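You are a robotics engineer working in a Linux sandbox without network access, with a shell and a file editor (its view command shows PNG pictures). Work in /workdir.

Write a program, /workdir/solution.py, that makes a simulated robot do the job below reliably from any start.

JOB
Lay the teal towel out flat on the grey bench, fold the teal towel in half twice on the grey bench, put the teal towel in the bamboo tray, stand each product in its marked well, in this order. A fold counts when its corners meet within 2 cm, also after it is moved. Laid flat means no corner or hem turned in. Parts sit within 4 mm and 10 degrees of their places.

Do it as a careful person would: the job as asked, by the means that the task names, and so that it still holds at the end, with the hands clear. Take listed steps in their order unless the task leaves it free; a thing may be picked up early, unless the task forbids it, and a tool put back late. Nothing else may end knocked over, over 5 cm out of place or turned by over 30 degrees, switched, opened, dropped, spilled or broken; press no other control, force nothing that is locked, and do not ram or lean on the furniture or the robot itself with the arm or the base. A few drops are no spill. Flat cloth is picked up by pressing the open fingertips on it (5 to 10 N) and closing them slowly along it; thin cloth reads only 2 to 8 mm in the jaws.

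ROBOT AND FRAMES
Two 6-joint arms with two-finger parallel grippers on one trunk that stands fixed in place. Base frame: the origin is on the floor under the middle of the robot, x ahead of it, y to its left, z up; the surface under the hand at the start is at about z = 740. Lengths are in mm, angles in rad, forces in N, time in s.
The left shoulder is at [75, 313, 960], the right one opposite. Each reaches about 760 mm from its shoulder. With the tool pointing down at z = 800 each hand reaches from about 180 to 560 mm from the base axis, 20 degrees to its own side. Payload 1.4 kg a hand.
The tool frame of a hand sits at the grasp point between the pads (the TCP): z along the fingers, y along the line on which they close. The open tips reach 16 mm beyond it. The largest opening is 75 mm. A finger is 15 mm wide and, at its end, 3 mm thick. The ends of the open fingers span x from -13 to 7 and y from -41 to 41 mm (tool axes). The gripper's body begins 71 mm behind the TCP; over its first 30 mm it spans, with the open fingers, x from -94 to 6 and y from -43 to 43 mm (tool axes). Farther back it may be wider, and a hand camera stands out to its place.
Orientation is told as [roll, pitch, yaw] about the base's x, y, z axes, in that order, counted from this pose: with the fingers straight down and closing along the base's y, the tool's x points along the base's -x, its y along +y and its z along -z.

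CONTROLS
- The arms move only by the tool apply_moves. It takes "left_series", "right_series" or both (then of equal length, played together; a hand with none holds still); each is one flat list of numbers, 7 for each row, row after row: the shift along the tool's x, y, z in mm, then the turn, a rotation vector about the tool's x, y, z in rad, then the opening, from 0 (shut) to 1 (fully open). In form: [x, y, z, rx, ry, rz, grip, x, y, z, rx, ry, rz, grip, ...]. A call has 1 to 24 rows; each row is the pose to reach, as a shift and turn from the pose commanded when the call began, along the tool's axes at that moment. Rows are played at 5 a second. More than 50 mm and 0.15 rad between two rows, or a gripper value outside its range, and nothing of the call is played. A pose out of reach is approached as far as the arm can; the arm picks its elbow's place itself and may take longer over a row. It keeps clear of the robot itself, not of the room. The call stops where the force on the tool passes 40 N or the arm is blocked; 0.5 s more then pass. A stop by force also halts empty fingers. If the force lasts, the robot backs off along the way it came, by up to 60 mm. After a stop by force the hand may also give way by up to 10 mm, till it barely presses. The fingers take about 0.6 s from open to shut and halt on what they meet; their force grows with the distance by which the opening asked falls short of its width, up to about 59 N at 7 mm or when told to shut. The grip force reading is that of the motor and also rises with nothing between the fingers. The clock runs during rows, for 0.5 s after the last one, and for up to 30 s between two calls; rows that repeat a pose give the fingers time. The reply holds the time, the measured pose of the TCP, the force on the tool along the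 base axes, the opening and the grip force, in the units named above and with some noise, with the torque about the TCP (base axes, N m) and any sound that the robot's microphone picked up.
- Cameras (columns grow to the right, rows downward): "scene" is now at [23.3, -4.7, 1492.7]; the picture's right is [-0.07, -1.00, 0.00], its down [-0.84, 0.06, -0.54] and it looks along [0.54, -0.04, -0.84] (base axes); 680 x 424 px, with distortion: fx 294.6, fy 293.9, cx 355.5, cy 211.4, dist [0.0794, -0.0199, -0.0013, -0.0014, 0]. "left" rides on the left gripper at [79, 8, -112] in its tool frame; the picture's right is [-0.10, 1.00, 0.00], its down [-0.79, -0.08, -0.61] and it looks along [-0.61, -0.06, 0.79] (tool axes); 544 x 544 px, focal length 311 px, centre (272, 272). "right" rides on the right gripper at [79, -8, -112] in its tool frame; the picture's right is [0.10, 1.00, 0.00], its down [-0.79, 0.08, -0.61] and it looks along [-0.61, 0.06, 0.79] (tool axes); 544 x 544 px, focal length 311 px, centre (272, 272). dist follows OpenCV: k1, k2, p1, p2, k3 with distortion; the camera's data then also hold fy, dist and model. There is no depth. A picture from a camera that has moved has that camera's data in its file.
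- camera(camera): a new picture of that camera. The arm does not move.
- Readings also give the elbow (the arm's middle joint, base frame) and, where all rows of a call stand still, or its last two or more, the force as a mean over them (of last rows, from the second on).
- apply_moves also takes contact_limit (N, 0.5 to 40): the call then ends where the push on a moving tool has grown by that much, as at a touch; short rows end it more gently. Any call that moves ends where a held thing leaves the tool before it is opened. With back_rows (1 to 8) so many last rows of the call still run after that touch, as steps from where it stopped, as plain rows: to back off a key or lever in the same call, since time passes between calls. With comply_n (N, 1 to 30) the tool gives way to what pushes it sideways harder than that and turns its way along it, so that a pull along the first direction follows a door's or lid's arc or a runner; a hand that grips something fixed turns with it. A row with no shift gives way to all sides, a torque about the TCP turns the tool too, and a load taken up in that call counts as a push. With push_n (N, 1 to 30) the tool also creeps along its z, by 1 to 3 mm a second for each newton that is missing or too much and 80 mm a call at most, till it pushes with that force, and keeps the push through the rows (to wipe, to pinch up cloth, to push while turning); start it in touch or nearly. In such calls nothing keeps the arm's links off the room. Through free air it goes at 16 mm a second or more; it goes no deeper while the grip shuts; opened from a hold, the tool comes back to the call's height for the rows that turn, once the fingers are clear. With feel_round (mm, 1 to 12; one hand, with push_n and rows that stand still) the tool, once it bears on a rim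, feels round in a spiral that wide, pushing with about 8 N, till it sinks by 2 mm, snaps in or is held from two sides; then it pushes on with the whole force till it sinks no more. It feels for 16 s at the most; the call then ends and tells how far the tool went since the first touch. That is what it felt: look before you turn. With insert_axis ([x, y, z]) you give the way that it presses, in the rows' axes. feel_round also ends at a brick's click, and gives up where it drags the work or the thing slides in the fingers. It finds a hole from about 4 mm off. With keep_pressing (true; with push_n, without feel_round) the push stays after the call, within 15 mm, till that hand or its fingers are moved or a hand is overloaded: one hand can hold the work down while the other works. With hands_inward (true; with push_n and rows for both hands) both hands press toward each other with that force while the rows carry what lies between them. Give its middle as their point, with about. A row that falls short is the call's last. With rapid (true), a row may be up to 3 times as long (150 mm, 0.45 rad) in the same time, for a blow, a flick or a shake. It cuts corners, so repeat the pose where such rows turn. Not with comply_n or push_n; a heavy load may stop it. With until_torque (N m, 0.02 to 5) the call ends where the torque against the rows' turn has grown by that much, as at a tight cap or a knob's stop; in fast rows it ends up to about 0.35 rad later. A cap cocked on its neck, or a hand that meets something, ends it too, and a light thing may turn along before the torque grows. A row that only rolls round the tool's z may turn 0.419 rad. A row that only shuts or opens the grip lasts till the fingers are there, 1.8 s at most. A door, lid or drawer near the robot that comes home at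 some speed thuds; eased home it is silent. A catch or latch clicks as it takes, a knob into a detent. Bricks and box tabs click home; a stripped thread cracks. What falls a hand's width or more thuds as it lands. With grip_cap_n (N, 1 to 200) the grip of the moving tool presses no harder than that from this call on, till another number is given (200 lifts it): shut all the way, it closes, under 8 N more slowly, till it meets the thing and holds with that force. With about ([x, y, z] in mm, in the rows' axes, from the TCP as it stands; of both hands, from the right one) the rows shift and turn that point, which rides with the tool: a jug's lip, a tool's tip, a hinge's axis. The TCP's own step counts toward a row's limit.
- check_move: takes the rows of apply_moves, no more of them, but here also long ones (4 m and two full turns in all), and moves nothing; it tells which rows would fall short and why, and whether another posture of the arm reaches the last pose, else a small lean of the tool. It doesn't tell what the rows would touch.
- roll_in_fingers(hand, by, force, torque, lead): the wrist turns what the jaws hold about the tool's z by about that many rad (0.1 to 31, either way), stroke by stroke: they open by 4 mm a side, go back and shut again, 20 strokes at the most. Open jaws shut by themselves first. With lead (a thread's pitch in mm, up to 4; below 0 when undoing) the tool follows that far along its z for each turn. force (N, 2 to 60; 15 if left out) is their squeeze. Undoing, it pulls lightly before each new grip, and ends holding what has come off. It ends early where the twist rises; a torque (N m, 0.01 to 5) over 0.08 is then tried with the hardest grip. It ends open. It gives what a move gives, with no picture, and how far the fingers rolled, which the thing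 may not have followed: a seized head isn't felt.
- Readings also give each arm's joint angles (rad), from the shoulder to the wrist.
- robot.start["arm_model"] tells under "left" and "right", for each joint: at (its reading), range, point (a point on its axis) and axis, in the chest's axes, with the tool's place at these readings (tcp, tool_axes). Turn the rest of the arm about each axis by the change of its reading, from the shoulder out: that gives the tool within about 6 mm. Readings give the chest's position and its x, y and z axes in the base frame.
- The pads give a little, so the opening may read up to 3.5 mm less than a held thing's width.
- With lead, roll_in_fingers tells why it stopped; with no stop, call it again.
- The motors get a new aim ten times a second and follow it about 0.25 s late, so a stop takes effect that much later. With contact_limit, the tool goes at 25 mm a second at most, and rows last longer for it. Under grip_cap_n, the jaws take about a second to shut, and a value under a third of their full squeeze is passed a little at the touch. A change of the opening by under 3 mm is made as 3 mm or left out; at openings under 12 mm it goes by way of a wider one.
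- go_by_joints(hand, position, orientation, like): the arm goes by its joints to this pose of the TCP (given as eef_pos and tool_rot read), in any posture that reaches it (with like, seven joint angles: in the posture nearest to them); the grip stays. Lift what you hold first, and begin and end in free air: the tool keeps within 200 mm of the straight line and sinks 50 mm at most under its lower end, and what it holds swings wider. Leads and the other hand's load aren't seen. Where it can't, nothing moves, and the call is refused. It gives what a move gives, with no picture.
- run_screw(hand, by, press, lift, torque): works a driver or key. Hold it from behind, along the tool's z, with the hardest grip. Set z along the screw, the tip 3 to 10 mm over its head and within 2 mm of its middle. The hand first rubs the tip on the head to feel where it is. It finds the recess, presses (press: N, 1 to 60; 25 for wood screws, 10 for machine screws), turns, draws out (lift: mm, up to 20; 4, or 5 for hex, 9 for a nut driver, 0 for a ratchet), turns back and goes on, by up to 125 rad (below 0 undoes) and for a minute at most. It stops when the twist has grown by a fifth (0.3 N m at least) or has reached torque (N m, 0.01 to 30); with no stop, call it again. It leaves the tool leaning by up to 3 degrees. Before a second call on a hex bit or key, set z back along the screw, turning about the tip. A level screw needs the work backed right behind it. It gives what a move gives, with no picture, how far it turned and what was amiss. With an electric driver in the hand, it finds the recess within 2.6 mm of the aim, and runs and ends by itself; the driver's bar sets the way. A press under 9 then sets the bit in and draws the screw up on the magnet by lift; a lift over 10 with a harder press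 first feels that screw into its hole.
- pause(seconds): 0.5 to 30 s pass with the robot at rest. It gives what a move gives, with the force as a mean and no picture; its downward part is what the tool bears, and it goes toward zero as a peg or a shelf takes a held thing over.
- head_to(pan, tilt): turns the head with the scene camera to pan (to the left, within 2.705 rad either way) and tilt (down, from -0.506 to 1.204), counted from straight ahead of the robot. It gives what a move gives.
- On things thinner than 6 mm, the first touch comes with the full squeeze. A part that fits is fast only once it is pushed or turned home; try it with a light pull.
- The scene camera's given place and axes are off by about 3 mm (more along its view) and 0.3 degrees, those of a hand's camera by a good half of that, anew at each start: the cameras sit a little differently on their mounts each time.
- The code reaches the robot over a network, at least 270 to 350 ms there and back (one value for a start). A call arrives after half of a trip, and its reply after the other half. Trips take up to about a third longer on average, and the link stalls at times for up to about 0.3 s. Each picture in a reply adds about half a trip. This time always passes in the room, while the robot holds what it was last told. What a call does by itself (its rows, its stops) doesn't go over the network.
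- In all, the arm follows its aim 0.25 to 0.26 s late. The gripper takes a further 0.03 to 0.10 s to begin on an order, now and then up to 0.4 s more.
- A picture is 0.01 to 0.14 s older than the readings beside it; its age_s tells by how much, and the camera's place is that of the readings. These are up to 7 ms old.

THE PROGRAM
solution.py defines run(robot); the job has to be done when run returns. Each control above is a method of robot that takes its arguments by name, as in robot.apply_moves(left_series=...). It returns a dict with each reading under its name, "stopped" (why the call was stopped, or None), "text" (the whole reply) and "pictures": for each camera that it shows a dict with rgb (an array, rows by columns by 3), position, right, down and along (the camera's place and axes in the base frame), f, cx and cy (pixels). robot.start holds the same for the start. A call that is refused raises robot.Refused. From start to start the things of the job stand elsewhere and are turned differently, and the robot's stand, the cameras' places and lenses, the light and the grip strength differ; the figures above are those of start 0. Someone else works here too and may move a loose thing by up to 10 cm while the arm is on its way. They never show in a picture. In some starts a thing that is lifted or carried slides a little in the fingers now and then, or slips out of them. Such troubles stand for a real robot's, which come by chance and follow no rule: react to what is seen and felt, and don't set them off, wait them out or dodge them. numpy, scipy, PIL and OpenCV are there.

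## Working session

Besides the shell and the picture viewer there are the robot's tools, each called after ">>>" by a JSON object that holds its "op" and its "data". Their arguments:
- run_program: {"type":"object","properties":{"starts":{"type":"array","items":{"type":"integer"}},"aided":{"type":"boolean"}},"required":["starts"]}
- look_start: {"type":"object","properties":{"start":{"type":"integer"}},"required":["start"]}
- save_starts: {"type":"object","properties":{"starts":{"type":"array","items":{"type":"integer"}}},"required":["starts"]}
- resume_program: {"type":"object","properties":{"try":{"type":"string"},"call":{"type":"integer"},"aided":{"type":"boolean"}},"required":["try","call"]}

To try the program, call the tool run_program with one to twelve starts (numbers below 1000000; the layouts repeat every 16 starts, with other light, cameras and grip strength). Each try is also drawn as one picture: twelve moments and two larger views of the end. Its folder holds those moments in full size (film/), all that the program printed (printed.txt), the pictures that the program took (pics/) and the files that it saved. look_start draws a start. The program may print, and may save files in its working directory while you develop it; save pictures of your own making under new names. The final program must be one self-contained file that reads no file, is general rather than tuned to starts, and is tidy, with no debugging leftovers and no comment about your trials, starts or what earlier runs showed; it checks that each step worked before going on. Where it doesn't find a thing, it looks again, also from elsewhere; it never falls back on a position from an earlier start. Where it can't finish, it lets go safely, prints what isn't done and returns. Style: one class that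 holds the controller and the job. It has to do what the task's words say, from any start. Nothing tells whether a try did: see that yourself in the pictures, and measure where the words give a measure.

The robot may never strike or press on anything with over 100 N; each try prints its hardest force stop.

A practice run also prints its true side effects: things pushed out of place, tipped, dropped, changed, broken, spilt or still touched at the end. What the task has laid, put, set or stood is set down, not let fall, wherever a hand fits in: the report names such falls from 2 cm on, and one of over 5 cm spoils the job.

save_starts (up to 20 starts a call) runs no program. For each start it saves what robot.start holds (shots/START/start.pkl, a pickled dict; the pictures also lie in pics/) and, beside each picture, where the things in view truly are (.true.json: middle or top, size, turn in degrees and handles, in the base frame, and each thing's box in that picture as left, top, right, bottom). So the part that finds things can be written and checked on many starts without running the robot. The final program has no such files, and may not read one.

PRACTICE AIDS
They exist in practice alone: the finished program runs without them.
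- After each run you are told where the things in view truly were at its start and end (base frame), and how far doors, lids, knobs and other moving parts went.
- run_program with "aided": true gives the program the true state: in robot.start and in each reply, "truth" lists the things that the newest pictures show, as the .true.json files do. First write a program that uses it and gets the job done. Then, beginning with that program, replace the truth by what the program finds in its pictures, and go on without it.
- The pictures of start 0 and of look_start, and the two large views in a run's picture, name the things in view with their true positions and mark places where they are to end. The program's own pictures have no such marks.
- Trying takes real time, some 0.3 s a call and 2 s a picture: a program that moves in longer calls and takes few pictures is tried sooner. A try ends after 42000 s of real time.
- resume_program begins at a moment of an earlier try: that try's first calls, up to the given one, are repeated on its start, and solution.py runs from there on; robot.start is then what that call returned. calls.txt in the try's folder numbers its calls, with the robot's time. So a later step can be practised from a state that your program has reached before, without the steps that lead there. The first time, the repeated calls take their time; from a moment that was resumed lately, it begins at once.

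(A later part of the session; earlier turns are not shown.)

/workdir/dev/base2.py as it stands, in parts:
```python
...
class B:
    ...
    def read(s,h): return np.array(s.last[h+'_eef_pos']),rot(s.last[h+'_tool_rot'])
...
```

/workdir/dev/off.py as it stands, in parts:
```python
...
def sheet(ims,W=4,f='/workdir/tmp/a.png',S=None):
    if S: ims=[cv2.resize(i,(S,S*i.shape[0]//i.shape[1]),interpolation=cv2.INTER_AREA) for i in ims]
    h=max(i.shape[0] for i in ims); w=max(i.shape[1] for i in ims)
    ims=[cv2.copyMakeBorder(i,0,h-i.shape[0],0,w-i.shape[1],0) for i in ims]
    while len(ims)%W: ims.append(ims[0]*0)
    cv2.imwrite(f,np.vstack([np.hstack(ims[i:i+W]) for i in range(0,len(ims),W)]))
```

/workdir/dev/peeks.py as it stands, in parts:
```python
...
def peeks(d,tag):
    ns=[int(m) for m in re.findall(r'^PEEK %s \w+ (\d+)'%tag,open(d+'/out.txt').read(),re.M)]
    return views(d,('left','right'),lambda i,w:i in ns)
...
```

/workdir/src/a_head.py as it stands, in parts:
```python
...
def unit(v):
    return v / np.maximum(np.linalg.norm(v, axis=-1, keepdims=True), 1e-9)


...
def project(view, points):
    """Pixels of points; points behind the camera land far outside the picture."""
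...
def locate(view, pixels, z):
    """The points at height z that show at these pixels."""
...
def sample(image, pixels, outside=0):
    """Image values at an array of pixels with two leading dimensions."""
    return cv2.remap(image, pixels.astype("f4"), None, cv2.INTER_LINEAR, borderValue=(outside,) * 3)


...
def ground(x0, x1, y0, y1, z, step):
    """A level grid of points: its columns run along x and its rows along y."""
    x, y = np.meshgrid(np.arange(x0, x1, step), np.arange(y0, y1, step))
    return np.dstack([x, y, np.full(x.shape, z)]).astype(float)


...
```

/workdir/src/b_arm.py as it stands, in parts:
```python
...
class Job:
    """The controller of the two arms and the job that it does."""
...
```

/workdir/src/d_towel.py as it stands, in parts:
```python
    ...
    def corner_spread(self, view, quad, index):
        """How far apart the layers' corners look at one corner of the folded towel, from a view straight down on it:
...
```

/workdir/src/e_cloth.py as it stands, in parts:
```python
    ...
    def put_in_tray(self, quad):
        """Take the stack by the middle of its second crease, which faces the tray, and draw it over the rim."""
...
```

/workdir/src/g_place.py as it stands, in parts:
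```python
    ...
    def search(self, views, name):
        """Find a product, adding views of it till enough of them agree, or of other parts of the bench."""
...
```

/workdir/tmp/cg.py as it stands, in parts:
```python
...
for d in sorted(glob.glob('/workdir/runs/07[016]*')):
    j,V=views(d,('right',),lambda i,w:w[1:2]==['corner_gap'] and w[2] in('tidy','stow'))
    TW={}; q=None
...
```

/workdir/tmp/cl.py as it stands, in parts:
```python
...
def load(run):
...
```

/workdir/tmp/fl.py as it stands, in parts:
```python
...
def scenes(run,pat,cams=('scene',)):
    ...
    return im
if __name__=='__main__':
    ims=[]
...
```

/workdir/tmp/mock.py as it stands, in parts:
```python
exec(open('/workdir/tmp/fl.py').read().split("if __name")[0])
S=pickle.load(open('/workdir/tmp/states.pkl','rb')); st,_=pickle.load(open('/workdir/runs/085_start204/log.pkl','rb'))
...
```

View /workdir/tmp/a.png

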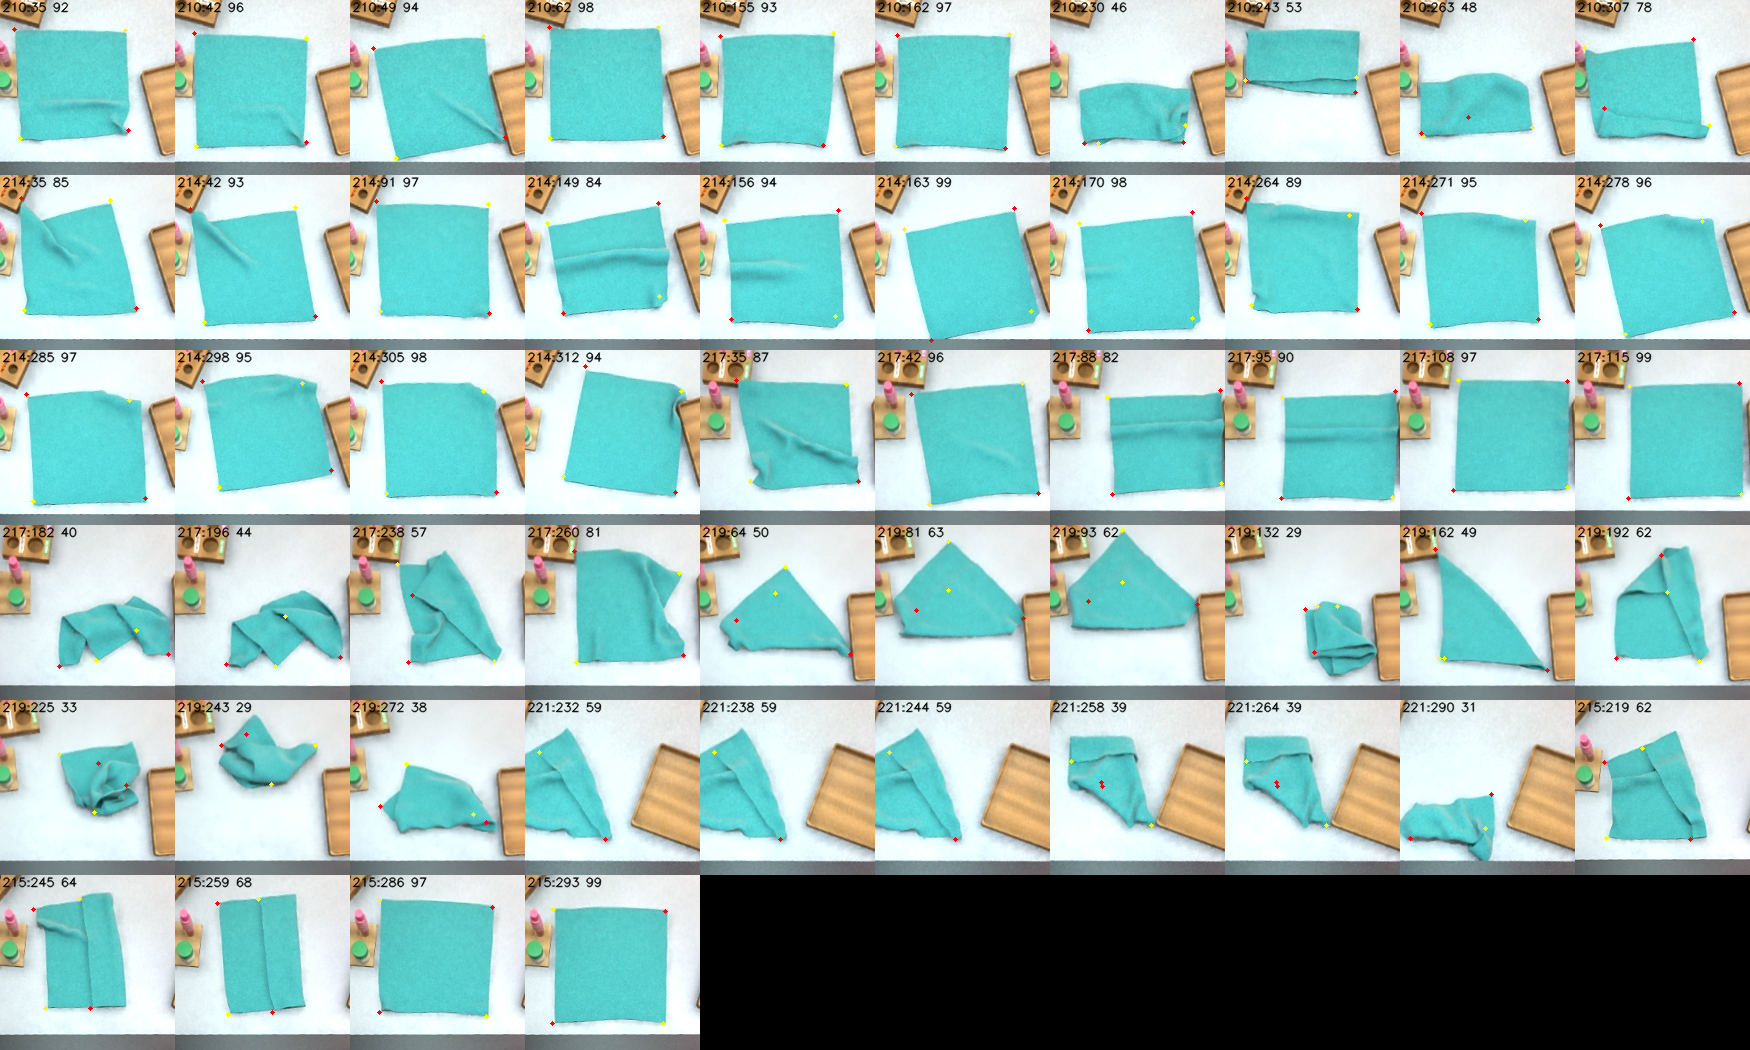

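```bash
cd /workdir; f(){ awk -v a=$2 -v b=$3 '{if($1+0>0)n=$1+0} n>=a&&n<=b' runs/086_start$1/out.txt | sed -E 's/\] \[[^]]*\] F/] F/' | cut -c1-${4:-150}; }; echo 214; f 214 171 200 | grep -E "^[0-9]+ [0-9.]+ (pinch|rise)|>>"; echo 219; f 219 65 93 | grep -v -E "park|let_go"; echo 221; f 221 233 244| grep -v -E "park|let_go"; f 221 259 262
```

```text
214
176 392.1 pinch/take_edge/redrape l tips [461.3  74.8 747.2] err [12.8 -4.9 17.3] F [4.3, -1.0, 4.3] gap 4.9
176 392.1 pinch/take_edge/redrape r tips [ 501.7 -190.8  743.2] err [11.8  2.1 13.4] F [4.5, 1.4, 4.6] gap 0.0
182 401.9 pinch/take_edge/redrape r tips [ 493.8 -188.8  743.2] err [ 9.5  0.1 13.3] F [3.2, 0.4, 4.4] gap 0.0
188 411.8 pinch/take_edge/redrape r tips [ 486.6 -186.5  743.5] err [ 9.6  1.  13.6] F [4.3, 0.7, 3.9] gap 0.0
     >> ['left hand out of reach, approached as far as the arm can: row 17 (row 17: the arm would meet the other arm; short by 9.0 mm and 0.035 rad)',
     >> ['stopped in row 8 (left hand): the arm was blocked (arm near the other arm); the commanded pose is now the measured one']
     >> ['left hand out of reach, approached as far as the arm can: row 5 (row 5: the arm would meet the other arm; short by 7.0 mm and 0.07 rad)', 'r
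219
65 178.8 carry/travel/take_corner r tips [509.6 -59.8 821.7] err [ 5.1 -5.9  2.6] F [-5.0, -4.7, 0.9] gap 75.0
66 cam right look/take_corner/spread [[272, -236, 756], [520, -56, 743], [368, 79, 745], [447, -30, 742]] 772.0 0.53
67 181.0 press/pinch/take_corner r tips [517.1 -62.3 763.8] err [ 8.4 -6.4  5.6] F [-3.1, -2.7, 1.3] gap 36.0
68 182.9 press/pinch/take_corner r tips [516.4 -56.2 746.9] err [16.1 -7.  16.7] F [0.7, -0.2, 5.4] gap 35.9
69 187.8 pinch/take_corner/spread r tips [519.6 -50.9 747.5] err [19.1 -1.8 17.7] F [-2.9, -1.7, 5.9] gap 0.0
70 189.3 carry/rise/take_corner r tips [523.2 -59.8 786.5] err [ 3.5 -8.4 -6.1] F [-1.7, -0.4, -1.7] gap 0.0
71 190.6 take_corner/spread/lay_flat r tips [508.4 -64.8 816.8] err [ 6.7 -9.7 -2.3] F [3.3, 0.3, -0.7] gap 75.0
72 cam right look/take_corner/spread [[301, -234, 757], [530, -43, 743], [374, 78, 744], [449, -29, 742]] 769.0 0.54
73 192.8 press/pinch/take_corner r tips [514.9 -53.  758.4] err [  4.  -10.5   0.3] F [-1.6, -1.2, -0.4] gap 42.0
74 194.7 press/pinch/take_corner r tips [522.  -38.6 746.6] err [14.9 -7.2 16.4] F [-10.6, -6.3, 5.6] gap 41.9
75 204.4 pinch/take_corner/spread r tips [525.3 -33.9 747.5] err [17.9 -2.7 17.8] F [0.3, 0.0, 5.1] gap 4.0
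76 205.9 carry/rise/take_corner r tips [530.7 -44.1 789.3] err [ 5.3 -9.8 -3.3] F [-9.3, -6.4, -0.6] gap 3.9
HOLD right 76 31 3.9
77 208.1 carry/drape/trail r tips [535.1 -48.5 936.1] err [72.7 85.6 30.3] F [7.6, 4.3, 3.0] gap 0.0
     >> ['stopped in row 6 (right hand): the held thing left the tool; the commanded pose is now the measured one']
81 cam scene look/overlook/lay_flat [[368, -228, 761], [591, -25, 743], [397, 67, 745], [456, -25, 742]] 777.0 0.65
FLAT 0.631 [294. 227. 150. 256.] [[377.0, -231.0], [324.0, 19.0]]
82 222.2 carry/travel/take_corner r tips [573.7 -28.7 815.4] err [-1.8 -1.2 -3.5] F [0.8, 0.5, 1.4] gap 75.0
83 cam right look/take_corner/spread [[368, -228, 761], [591, -25, 743], [397, 67, 745], [456, -25, 742]] 777.0 0.65
84 224.4 press/pinch/take_corner r tips [579.1 -34.1 752.9] err [-4.7 -2.7 -5. ] F [-4.9, -3.1, 1.9] gap 36.0
85 226.3 press/pinch/take_corner r tips [598.4 -22.8 749.1] err [ 8.9  5.4 18.7] F [-2.4, -0.8, 5.0] gap 36.0
86 231.4 pinch/take_corner/spread r tips [602.5 -21.7 749.8] err [12.8  6.5 19.7] F [-1.8, -1.1, 3.6] gap 0.0
87 232.9 carry/rise/take_corner r tips [597.2 -24.  780.6] err [ -5.   -2.  -13.9] F [-3.7, -2.2, -2.9] gap 0.0
88 234.2 take_corner/spread/lay_flat r tips [574.8 -34.8 809.9] err [-2.  -2.8 -8.9] F [-1.4, -1.8, -0.8] gap 74.8
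89 cam right look/take_corner/spread [[404, -225, 762], [623, -22, 743], [424, 74, 743], [477, -20, 742]] 773.0 0.64
HOLD right 89 11 74.8
93 cam scene look/overlook/lay_flat [[404, -225, 762], [623, -22, 743], [424, 74, 743], [477, -20, 742]] 773.0 0.64
FLAT 0.63 [179. 292. 228. 220.] [[346.0, -61.0], [451.0, 132.0]]
221
233 601.3 carry/travel/take_corner r tips [441.8 204.3 808.3] err [ -1.6  -4.4 -10.5] F [10.0, 10.6, -2.2] gap 74.8
234 cam right look/take_corner/spread [[453, 248, 755], [486, 142, 749], [243, -42, 757], [317, 200, 743]] 768.0 0.61
HOLD right 234 30 74.8
238 cam scene look/overlook/lay_flat [[453, 248, 755], [486, 142, 749], [243, -42, 757], [317, 200, 743]] 768.0 0.61
FLAT 0.598 [324. 207. 176. 254.] [[256.0, -58.0], [288.0, 194.0]]
239 615.9 carry/travel/take_corner r tips [543.9  64.9 812.8] err [ 0.1 -1.8 -6.1] F [-2.4, -2.7, 0.7] gap 74.8
240 cam right look/take_corner/spread [[453, 248, 755], [486, 142, 749], [243, -42, 757], [317, 200, 743]] 768.0 0.61
HOLD right 240 12 74.8
244 cam scene look/overlook/lay_flat [[453, 248, 755], [486, 142, 749], [243, -42, 757], [317, 200, 743]] 768.0 0.61
FLAT 0.598 [325. 207. 176. 253.] [[255.0, -58.0], [287.0, 193.0]]
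259 669.0 carry/travel/take_corner r tips [523.8 113.7 816. ] err [ 0.6 -1.6 -2.8] F [0.1, -0.1, -0.1] gap 75.0
260 cam right look/take_corner/spread [[394, 36, 745], [463, 122, 749], [406, 38, 743], [285, -103, 743]] 777.0 0.4
HOLD right 260 32 75.0
261 671.0 set_opening/let_go/lay_down l tips [259.3 468.6 943.7] err [-0.8 -1.5 -0.4] F [-0.4, -0.7, -0.3] gap 45.1
261 671.0 set_opening/let_go/lay_down r tips [523.9 113.6 815. ] err [ 0.6 -1.7 -3.8] F [1.9, 0.2, 0.6] gap 44.9
262 672.5 carry/rise/let_go l tips [ 259.8  468.3 1000.3] err [ 0.2 -0.3 -3.4] F [-2.3, -2.0, -3.0] gap 45.1
262 672.5 carry/rise/let_go r tips [523.6 112.2 862.8] err [  0.1  -1.2 -11.9] F [0.4, -0.1, -1.3] gap 44.9
```

```bash
cd /workdir; cat > tmp/st.py <<'EOF'
import glob,re,sys,numpy as np
np.set_printoptions(suppress=True,linewidth=200,precision=1)
def fmt(x): return str(np.round(x).astype(int).tolist()).replace(' ','')
R=[]
for d in sorted(glob.glob('runs/0[5-9]*')):
    try: L=open(d+'/out.txt').read().split('\n')
    except: continue
    if int(d[5:8])<int(sys.argv[1]): continue
    o=None; prev=None; act=[]
    for l in L:
        for a in('slide','put_in_tray','stroke_stack','unfold','spread','fold/'):
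            if a in l[:60] and a not in act: act.append(a)
        m=re.search(r'pinch/take_edge/put_in_tray.*gap ([\d.]+)',l)
        if m: gap=float(m[1])
        if l.startswith('TW'):
            try: c=np.array(eval(l[l.rindex('[['):])); q=np.array(eval(l[l.index('[['):l.index(']]')+2]))
            except Exception: continue
        if l.startswith('TW 2') and np.ptp(c[:,0])>250:
            r=np.argsort(c[:,0]); o=sorted(r[:2],key=lambda i:c[i,2])+sorted(r[2:],key=lambda i:-c[i,2]); prev=None
        if l.startswith('TW 4') and o:
            c=c[o]; q=np.roll(q,3-np.linalg.norm(q-c.mean(0),axis=1).argmin(),0); u=q[0]+q[3]-q[1]-q[2]; n=np.linalg.norm(q[3]-q[2]); u/=np.linalg.norm(u); F=np.array([u,[u[1],-u[0],0],[0,0,1]]).T
            x=(c[1:]-c[0])@F
            if prev is not None and len(act)==1 and abs(prev).max()<40:
                R.append((act[0],d[5:],prev,x-prev,gap if act[0]=='put_in_tray' else 0,n-n0))
            prev=x; act=[]; n0=n
for a in('stroke_stack','slide','put_in_tray'):
    X=np.array([r[3] for r in R if r[0]==a]); print(a,len(X),'median',fmt(np.median(X,0)),'mad',fmt(1.48*np.median(abs(X-np.median(X,0)),0)))
for r in R:
    if r[0]==sys.argv[2]: print(r[1],fmt(r[2]),fmt(r[3][:,:2]),r[4],round(r[5]))
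EOF
python3 tmp/st.py 61 put_in_tray
```

```text
stroke_stack 18 median [[0,-1,0],[2,0,0],[5,4,0]] mad [[1,1,0],[2,2,1],[6,5,3]]
slide 29 median [[0,1,0],[-1,1,0],[-2,1,0]] mad [[1,1,0],[1,1,0],[1,1,0]]
put_in_tray 28 median [[0,1,0],[4,3,-1],[-2,1,0]] mad [[4,2,1],[4,3,1],[7,3,1]]
067_start103 [[-1,17,7],[6,10,15],[-8,12,26]] [[1,-12],[3,-14],[-6,-13]] 10.2 -2
067_start98 [[8,-1,8],[1,6,13],[-11,6,16]] [[4,-20],[8,-22],[8,-21]] 8.8 -11
070_start144 [[6,8,5],[14,7,11],[1,5,17]] [[3,0],[6,-3],[-1,-10]] 7.7 1
070_start147 [[6,-2,5],[9,4,11],[-10,7,25]] [[-1,1],[-2,4],[-5,4]] 8.6 -6
070_start148 [[3,5,6],[6,2,11],[-7,-3,17]] [[-3,-3],[-1,-2],[-11,1]] 7.7 3
070_start150 [[7,0,6],[9,-3,11],[-6,-3,18]] [[-5,-1],[-7,3],[-14,2]] 8.6 2
070_start151 [[3,9,6],[21,9,10],[9,12,20]] [[-4,0],[1,4],[-3,-1]] 8.1 11
070_start152 [[6,4,5],[13,5,11],[-2,10,17]] [[-1,-1],[2,-4],[-3,-2]] 8.6 -4
070_start153 [[8,-3,4],[-1,-3,10],[-10,-9,15]] [[-4,-1],[2,-1],[-9,1]] 7.2 1
076_start176 [[9,-6,7],[0,1,15],[-5,1,25]] [[0,0],[1,4],[-1,1]] 6.8 -2
076_start177 [[8,10,6],[17,5,12],[1,1,18]] [[3,1],[10,5],[18,-1]] 8.5 11
076_start178 [[7,1,6],[4,5,14],[-13,3,19]] [[-2,2],[2,3],[2,3]] 7.8 2
076_start179 [[10,9,4],[8,15,9],[-10,9,19]] [[0,1],[5,3],[3,2]] 8.2 4
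076_start180 [[9,6,6],[26,11,9],[17,8,19]] [[8,-2],[13,4],[15,-1]] 7.8 14
076_start182 [[10,-5,4],[9,0,10],[-4,-8,18]] [[-2,1],[-3,2],[-3,3]] 7.8 -1
076_start183 [[6,-1,7],[5,-5,12],[-9,1,25]] [[-1,2],[5,3],[-1,-1]] 7.5 8
076_start184 [[-1,-2,7],[4,-16,7],[-14,-6,15]] [[1,-1],[6,-1],[5,3]] 8.1 7
076_start184 [[7,5,5],[7,6,11],[-11,6,18]] [[-1,1],[4,1],[-3,4]] 7.6 6
081_start184 [[5,4,10],[9,-8,10],[-8,0,19]] [[0,0],[4,1],[5,4]] 9.4 5
085_start201 [[10,-6,3],[-1,3,10],[-7,-2,17]] [[-3,1],[4,2],[-4,3]] 7.2 1
085_start206 [[11,-5,5],[10,-5,11],[-2,-2,21]] [[-3,2],[0,5],[-4,3]] 8.1 0
085_start207 [[13,-7,4],[14,-9,10],[5,-11,18]] [[2,3],[7,4],[4,3]] 8.5 1
085_start209 [[16,-7,5],[11,-1,11],[-2,2,17]] [[-8,3],[-3,3],[-6,1]] 8.1 -1
086_start211 [[10,-6,4],[8,9,8],[-1,6,17]] [[-4,1],[-2,3],[-15,9]] 8.6 -1
086_start212 [[6,-2,6],[11,5,13],[-4,13,20]] [[4,2],[8,1],[7,-3]] 8.2 0
086_start216 [[10,-2,5],[13,4,11],[0,1,27]] [[2,2],[6,-1],[-4,-3]] 7.6 3
086_start218 [[8,3,6],[17,12,12],[15,10,18]] [[3,0],[10,6],[11,3]] 7.5 18
086_start220 [[8,-4,5],[23,1,8],[9,9,12]] [[3,2],[6,9],[4,3]] 9.0 4
```

```bash
cd /workdir; cat tmp/cg.py | head -30; cat > tmp/pk.py <<'EOF'
"collect the peeks at stacks -> tmp/peeks.pkl"
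exec(open('/workdir/tmp/fl.py').read().split("if __name")[0])
P=[]
for d in sorted(glob.glob('/workdir/runs/0[6-9]*/log.pkl')+glob.glob('/workdir/runs/1*/log.pkl')):
    run=d.split('/')[-2]
    if int(run[:3])<int(sys.argv[1]): continue
    info={}; o=None
    for l in open(d.replace('log.pkl','out.txt')):
        if l.startswith('TW'):
            c=np.array(eval(l[l.rindex('[['):])); q=np.array(eval(l[l.index('[['):l.index(']]')+2]))
            if l[3]=='2' and np.ptp(c[:,0])>250: r=np.argsort(c[:,0]); o=sorted(r[:2],key=lambda i:c[i,2])+sorted(r[2:],key=lambda i:-c[i,2])
        if l.startswith('PEEK'): _,kind,_,n,*_=l.split(); info[int(n)]=kind,q,o
    for j,v in scenes(run.replace('start',''),'corner_gap',('right','left')):
        n=min((n for n in info if n>=v['n']),default=None)
        if n is None: continue
        kind,q,o=info[n]
        if kind=='f1' or o is None: continue
        v={k:x for k,x in v.items() if isinstance(k,str)}; v['rgb']=v['rgb'].astype('f2'); v['clear']=v['clear'].astype('u1'); v['c']=v['c'][o]
        q=np.roll(q,3-np.linalg.norm(q-v['c'][:3].mean(0),axis=1).argmin(),0); q[:,2]=757+5*(kind=='tray'); v.update(kind=kind,quad=q,things=j.things,key=(run,n)); P.append(v)
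pickle.dump(P,open('/workdir/tmp/peeks.pkl','wb')); print(len(P))
EOF
python3 tmp/pk.py 85; cat > tmp/pv.py <<'EOF'
exec(open('/workdir/tmp/fl.py').read().split("if __name")[0])
P=pickle.load(open('/workdir/tmp/peeks.pkl','rb')); ims=[]; j=Job.__new__(Job)
for v in P:
    if v['kind']!=sys.argv[1]: continue
    v=dict(v,rgb=v['rgb'].astype('f4')); q=v['quad']; F=unit(q[3]-q[[2,0]]); g=ground(-50,25,-50,25,0,0.25); im=(sample(v['rgb'],project(v,q[3]+g[...,:2]@F))[...,::-1]*250).clip(0,255).astype('u1').copy()
    c=v['c']; e=np.linalg.norm(c[:,None,:2]-c[:,:2],axis=-1).max()
    for k,p in enumerate((locate(v,project(v,c),q[0,2])-q[3])[:,:2]@np.linalg.inv(F[:,:2])): cv2.circle(im,tuple(((p+50)*4).astype(int)),2,[(0,0,255),(0,255,255),(255,0,0),(255,255,255)][k],-1)
    cv2.putText(im,'%s:%d true %.0f m %.0f'%(v['run'],v['n'],e,j.corner_spread(v,q,3)),(2,12),0,0.45,(0,0,0),1,cv2.LINE_AA); ims.append(im)
sheet(ims[int(sys.argv[2]):int(sys.argv[3])],6)
EOF
python3 tmp/pv.py tray 0 18
```

```text
exec(open('/workdir/dev/grid.py').read().split("if __name__")[0])
import re
D=[]
for d in sorted(glob.glob('/workdir/runs/07[016]*')):
    j,V=views(d,('right',),lambda i,w:w[1:2]==['corner_gap'] and w[2] in('tidy','stow'))
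    TW={}; q=None
    for l in open(d+'/out.txt'):
        if l.startswith('TW'): q=np.array(eval(l[5:l.index(']]')+2]))
        if l.startswith('PEEK'): TW[int(l.split()[3])]=q
    for v in V:
        t=v['truth'].get('teal towel')
        if not t or v['n'] not in TW: continue
        T=np.array(t['own_corners']); q=TW[v['n']]; q=np.roll(q,3-np.linalg.norm(q-T.mean(0),axis=1).argmin(),0); q[:,2]=757+5*(v['where'][2]=='stow')
        D.append(dict(run=d[-3:],n=v['n'],tray=v['where'][2]=='stow',T=T,q=q,view={k:v[k] for k in('eye','axes','focal','centre','dist','camera')}|{'rgb':v['rgb'].astype('f2'),'clear':v['clear'].astype('u1')}))
pickle.dump(D,open('/workdir/tmp/cg.pkl','wb')); print(len(D))
54
```

View /workdir/tmp/a.png

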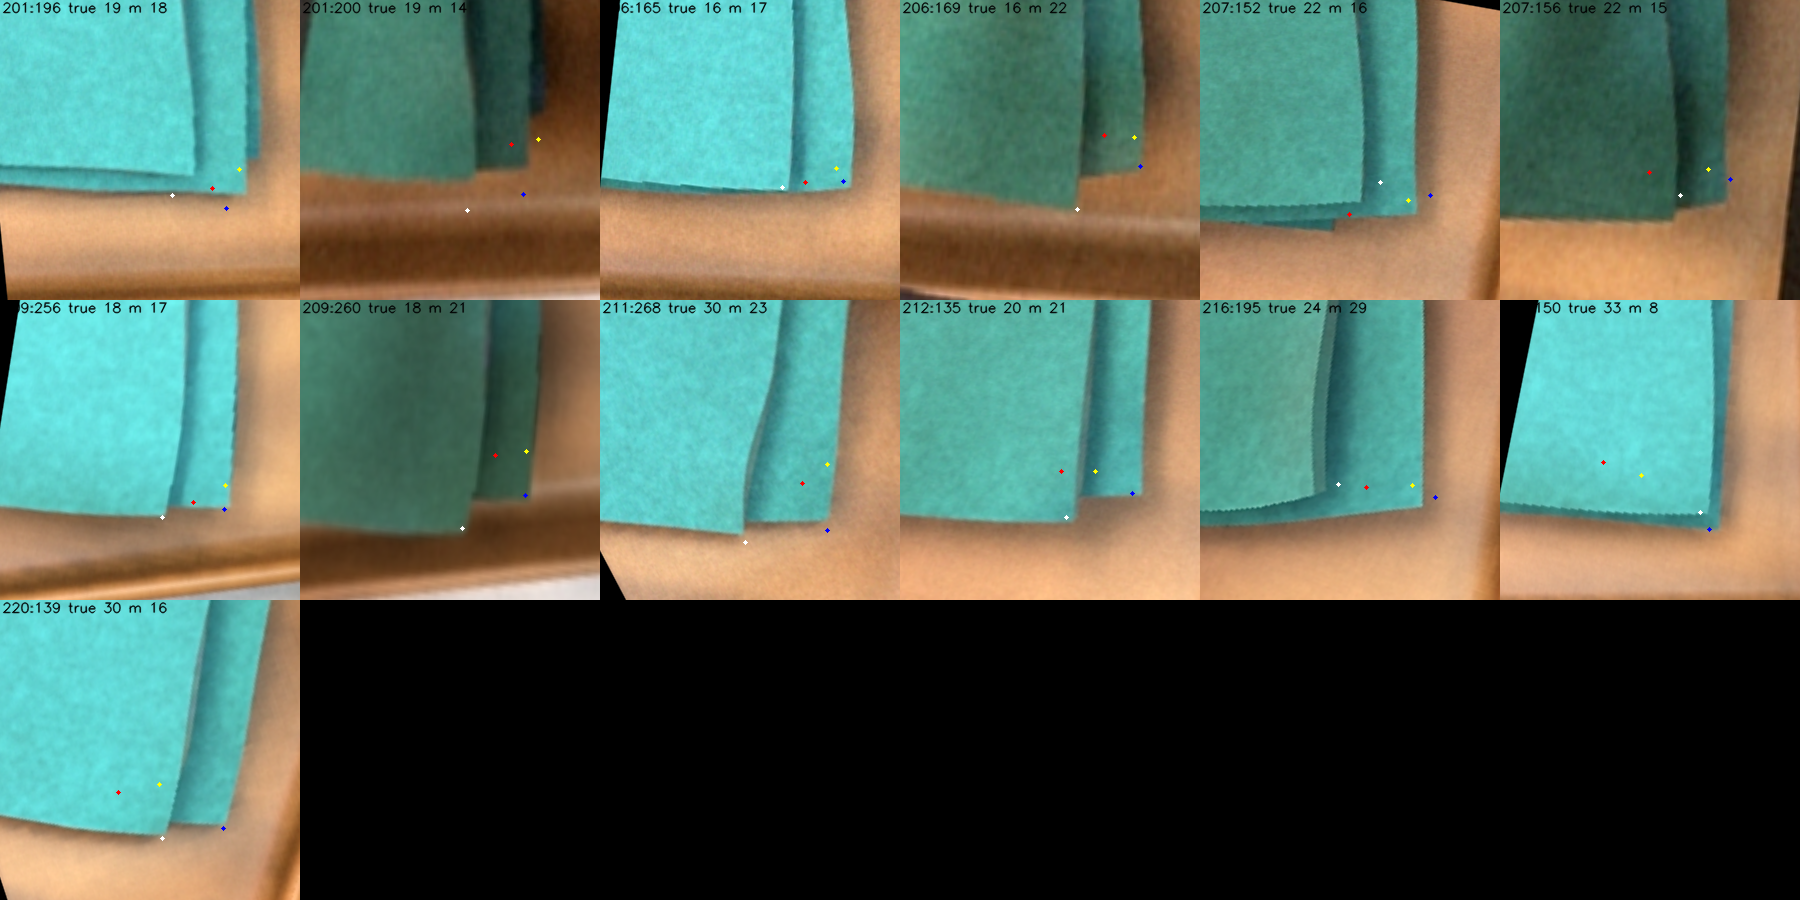

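```bash
cd /workdir; cat > tmp/pw.py <<'EOF'
exec(open('/workdir/tmp/fl.py').read().split("if __name")[0])
P=pickle.load(open('/workdir/tmp/peeks.pkl','rb')); ims=[]; j=Job.__new__(Job); k=0
for v in P:
    c=v['c']; e=np.linalg.norm(c[:,None,:2]-c[:,:2],axis=-1).max(); k+=1
    if e<40 and k%9: continue
    v=dict(v,rgb=v['rgb'].astype('f4')); q=v['quad']; F=unit(q[3]-q[[2,0]]); g=ground(-180,30,-180,30,0,0.75); im=(sample(v['rgb'],project(v,q[3]+g[...,:2]@F))[...,::-1]*250).clip(0,255).astype('u1').copy()
    for i,p in enumerate((locate(v,project(v,c),q[0,2])-q[3])[:,:2]@np.linalg.inv(F[:,:2])): cv2.circle(im,tuple(((p+180)/0.75).astype(int)),2,[(0,0,255),(0,255,255),(255,0,0),(255,255,255)][i],-1)
    cv2.putText(im,'%s:%d true %.0f'%(v['run'],v['n'],e),(2,12),0,0.45,(0,0,255),1,cv2.LINE_AA); ims.append(im)
sheet(ims,6)
EOF
python3 tmp/pw.py; awk '{if($1+0>0)n=$1+0} n>=94&&n<=118' runs/086_start210/out.txt | sed -E 's/\] \[[^]]*\] F/] F/' | grep -E "cam left|cam scene| l tips" | cut -c1-150
```

```text
94 cam scene look/overlook/fold_twice [[230, -3, 747], [218, -9, 759], [520, -24, 754], [535, -29, 744]] 762.0 0.51
95 232.3 carry/travel/take_edge l tips [507.8 -50.5 813. ] err [0.7 0.9 4. ] F [-0.4, 1.0, 1.3] gap 74.9
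97 cam left look/take_edge/fold [[230, -3, 747], [218, -9, 759], [520, -24, 754], [535, -29, 744]] 762.0 0.51
98 235.0 press/pinch/take_edge l tips [507.4 -51.6 767. ] err [0.9 0.3 4.1] F [-2.9, 1.5, 1.3] gap 56.0
99 236.8 press/pinch/take_edge l tips [509.4 -54.4 749.7] err [ 3.8 -2.  14.6] F [-0.3, 1.1, 3.3] gap 56.0
100 240.5 pinch/take_edge/fold l tips [492.3 -58.5 750.8] err [11.4 -7.7 16. ] F [3.9, -1.5, 3.2] gap 3.8
101 241.9 carry/rise/take_edge l tips [489.6 -57.8 772.5] err [-2.5  0.6 -6.2] F [14.7, -7.1, -3.5] gap 3.8
102 247.7 carry/drape/fold l tips [383.1 -40.5 832.8] err [-1.2  1.6 -3.1] F [4.3, -1.7, 0.6] gap 3.5
103 249.1 carry/drape/fold l tips [366.6 -39.7 820.2] err [-0.3  1.  -3.7] F [3.8, -1.8, 0.5] gap 3.5
104 cam left look/fold/fold_twice [[294, -19, 747], [282, -25, 759], [375, -14, 831], [443, -63, 765]] 839.0 0.3
106 252.6 carry/drape/fold l tips [319.  -50.2 790. ] err [-0.6  0.6 -3.8] F [0.5, -0.7, -0.6] gap 3.5
107 cam left look/fold/fold_twice [[294, -18, 747], [282, -24, 759], [324, -24, 801], [410, -68, 769]] 806.0 0.28
109 255.9 carry/drape/fold l tips [299.5 -46.3 759.7] err [1.9 0.8 1.7] F [0.2, -0.4, 0.7] gap 3.5
110 cam left look/fold/fold_twice [[293, -16, 746], [282, -19, 756], [302, -20, 771], [403, -77, 761]] 787.0 0.27
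112 258.6 fold/fold_twice/do_towel l tips [299.2 -47.1 754.2] err [ 1.5 -0.   3.7] F [-1.5, 2.4, 4.1] gap 3.5
113 260.6 fold/fold_twice/do_towel l tips [312.8 -53.6 767.6] err [ 0.4 -3.7  4.4] F [-1.0, -0.2, -0.5] gap 43.5
114 263.9 carry/fold/fold_twice l tips [279.  -39.5 839.6] err [-1.7 -0.7 -4.3] F [-0.3, 0.0, -5.1] gap 43.5
115 268.8 carry/travel/park l tips [260.3 469.5 946. ] err [ 0.2 -0.5  2. ] F [-1.6, -1.1, -1.2] gap 43.5
116 cam scene look/overlook/fold_twice [[290, -18, 745], [279, -21, 756], [294, -14, 756], [406, -72, 763]] 787.0 0.28
117 cam scene look/overlook/tidy [[290, -18, 745], [279, -21, 756], [294, -14, 756], [406, -72, 763]] 787.0 0.28
```

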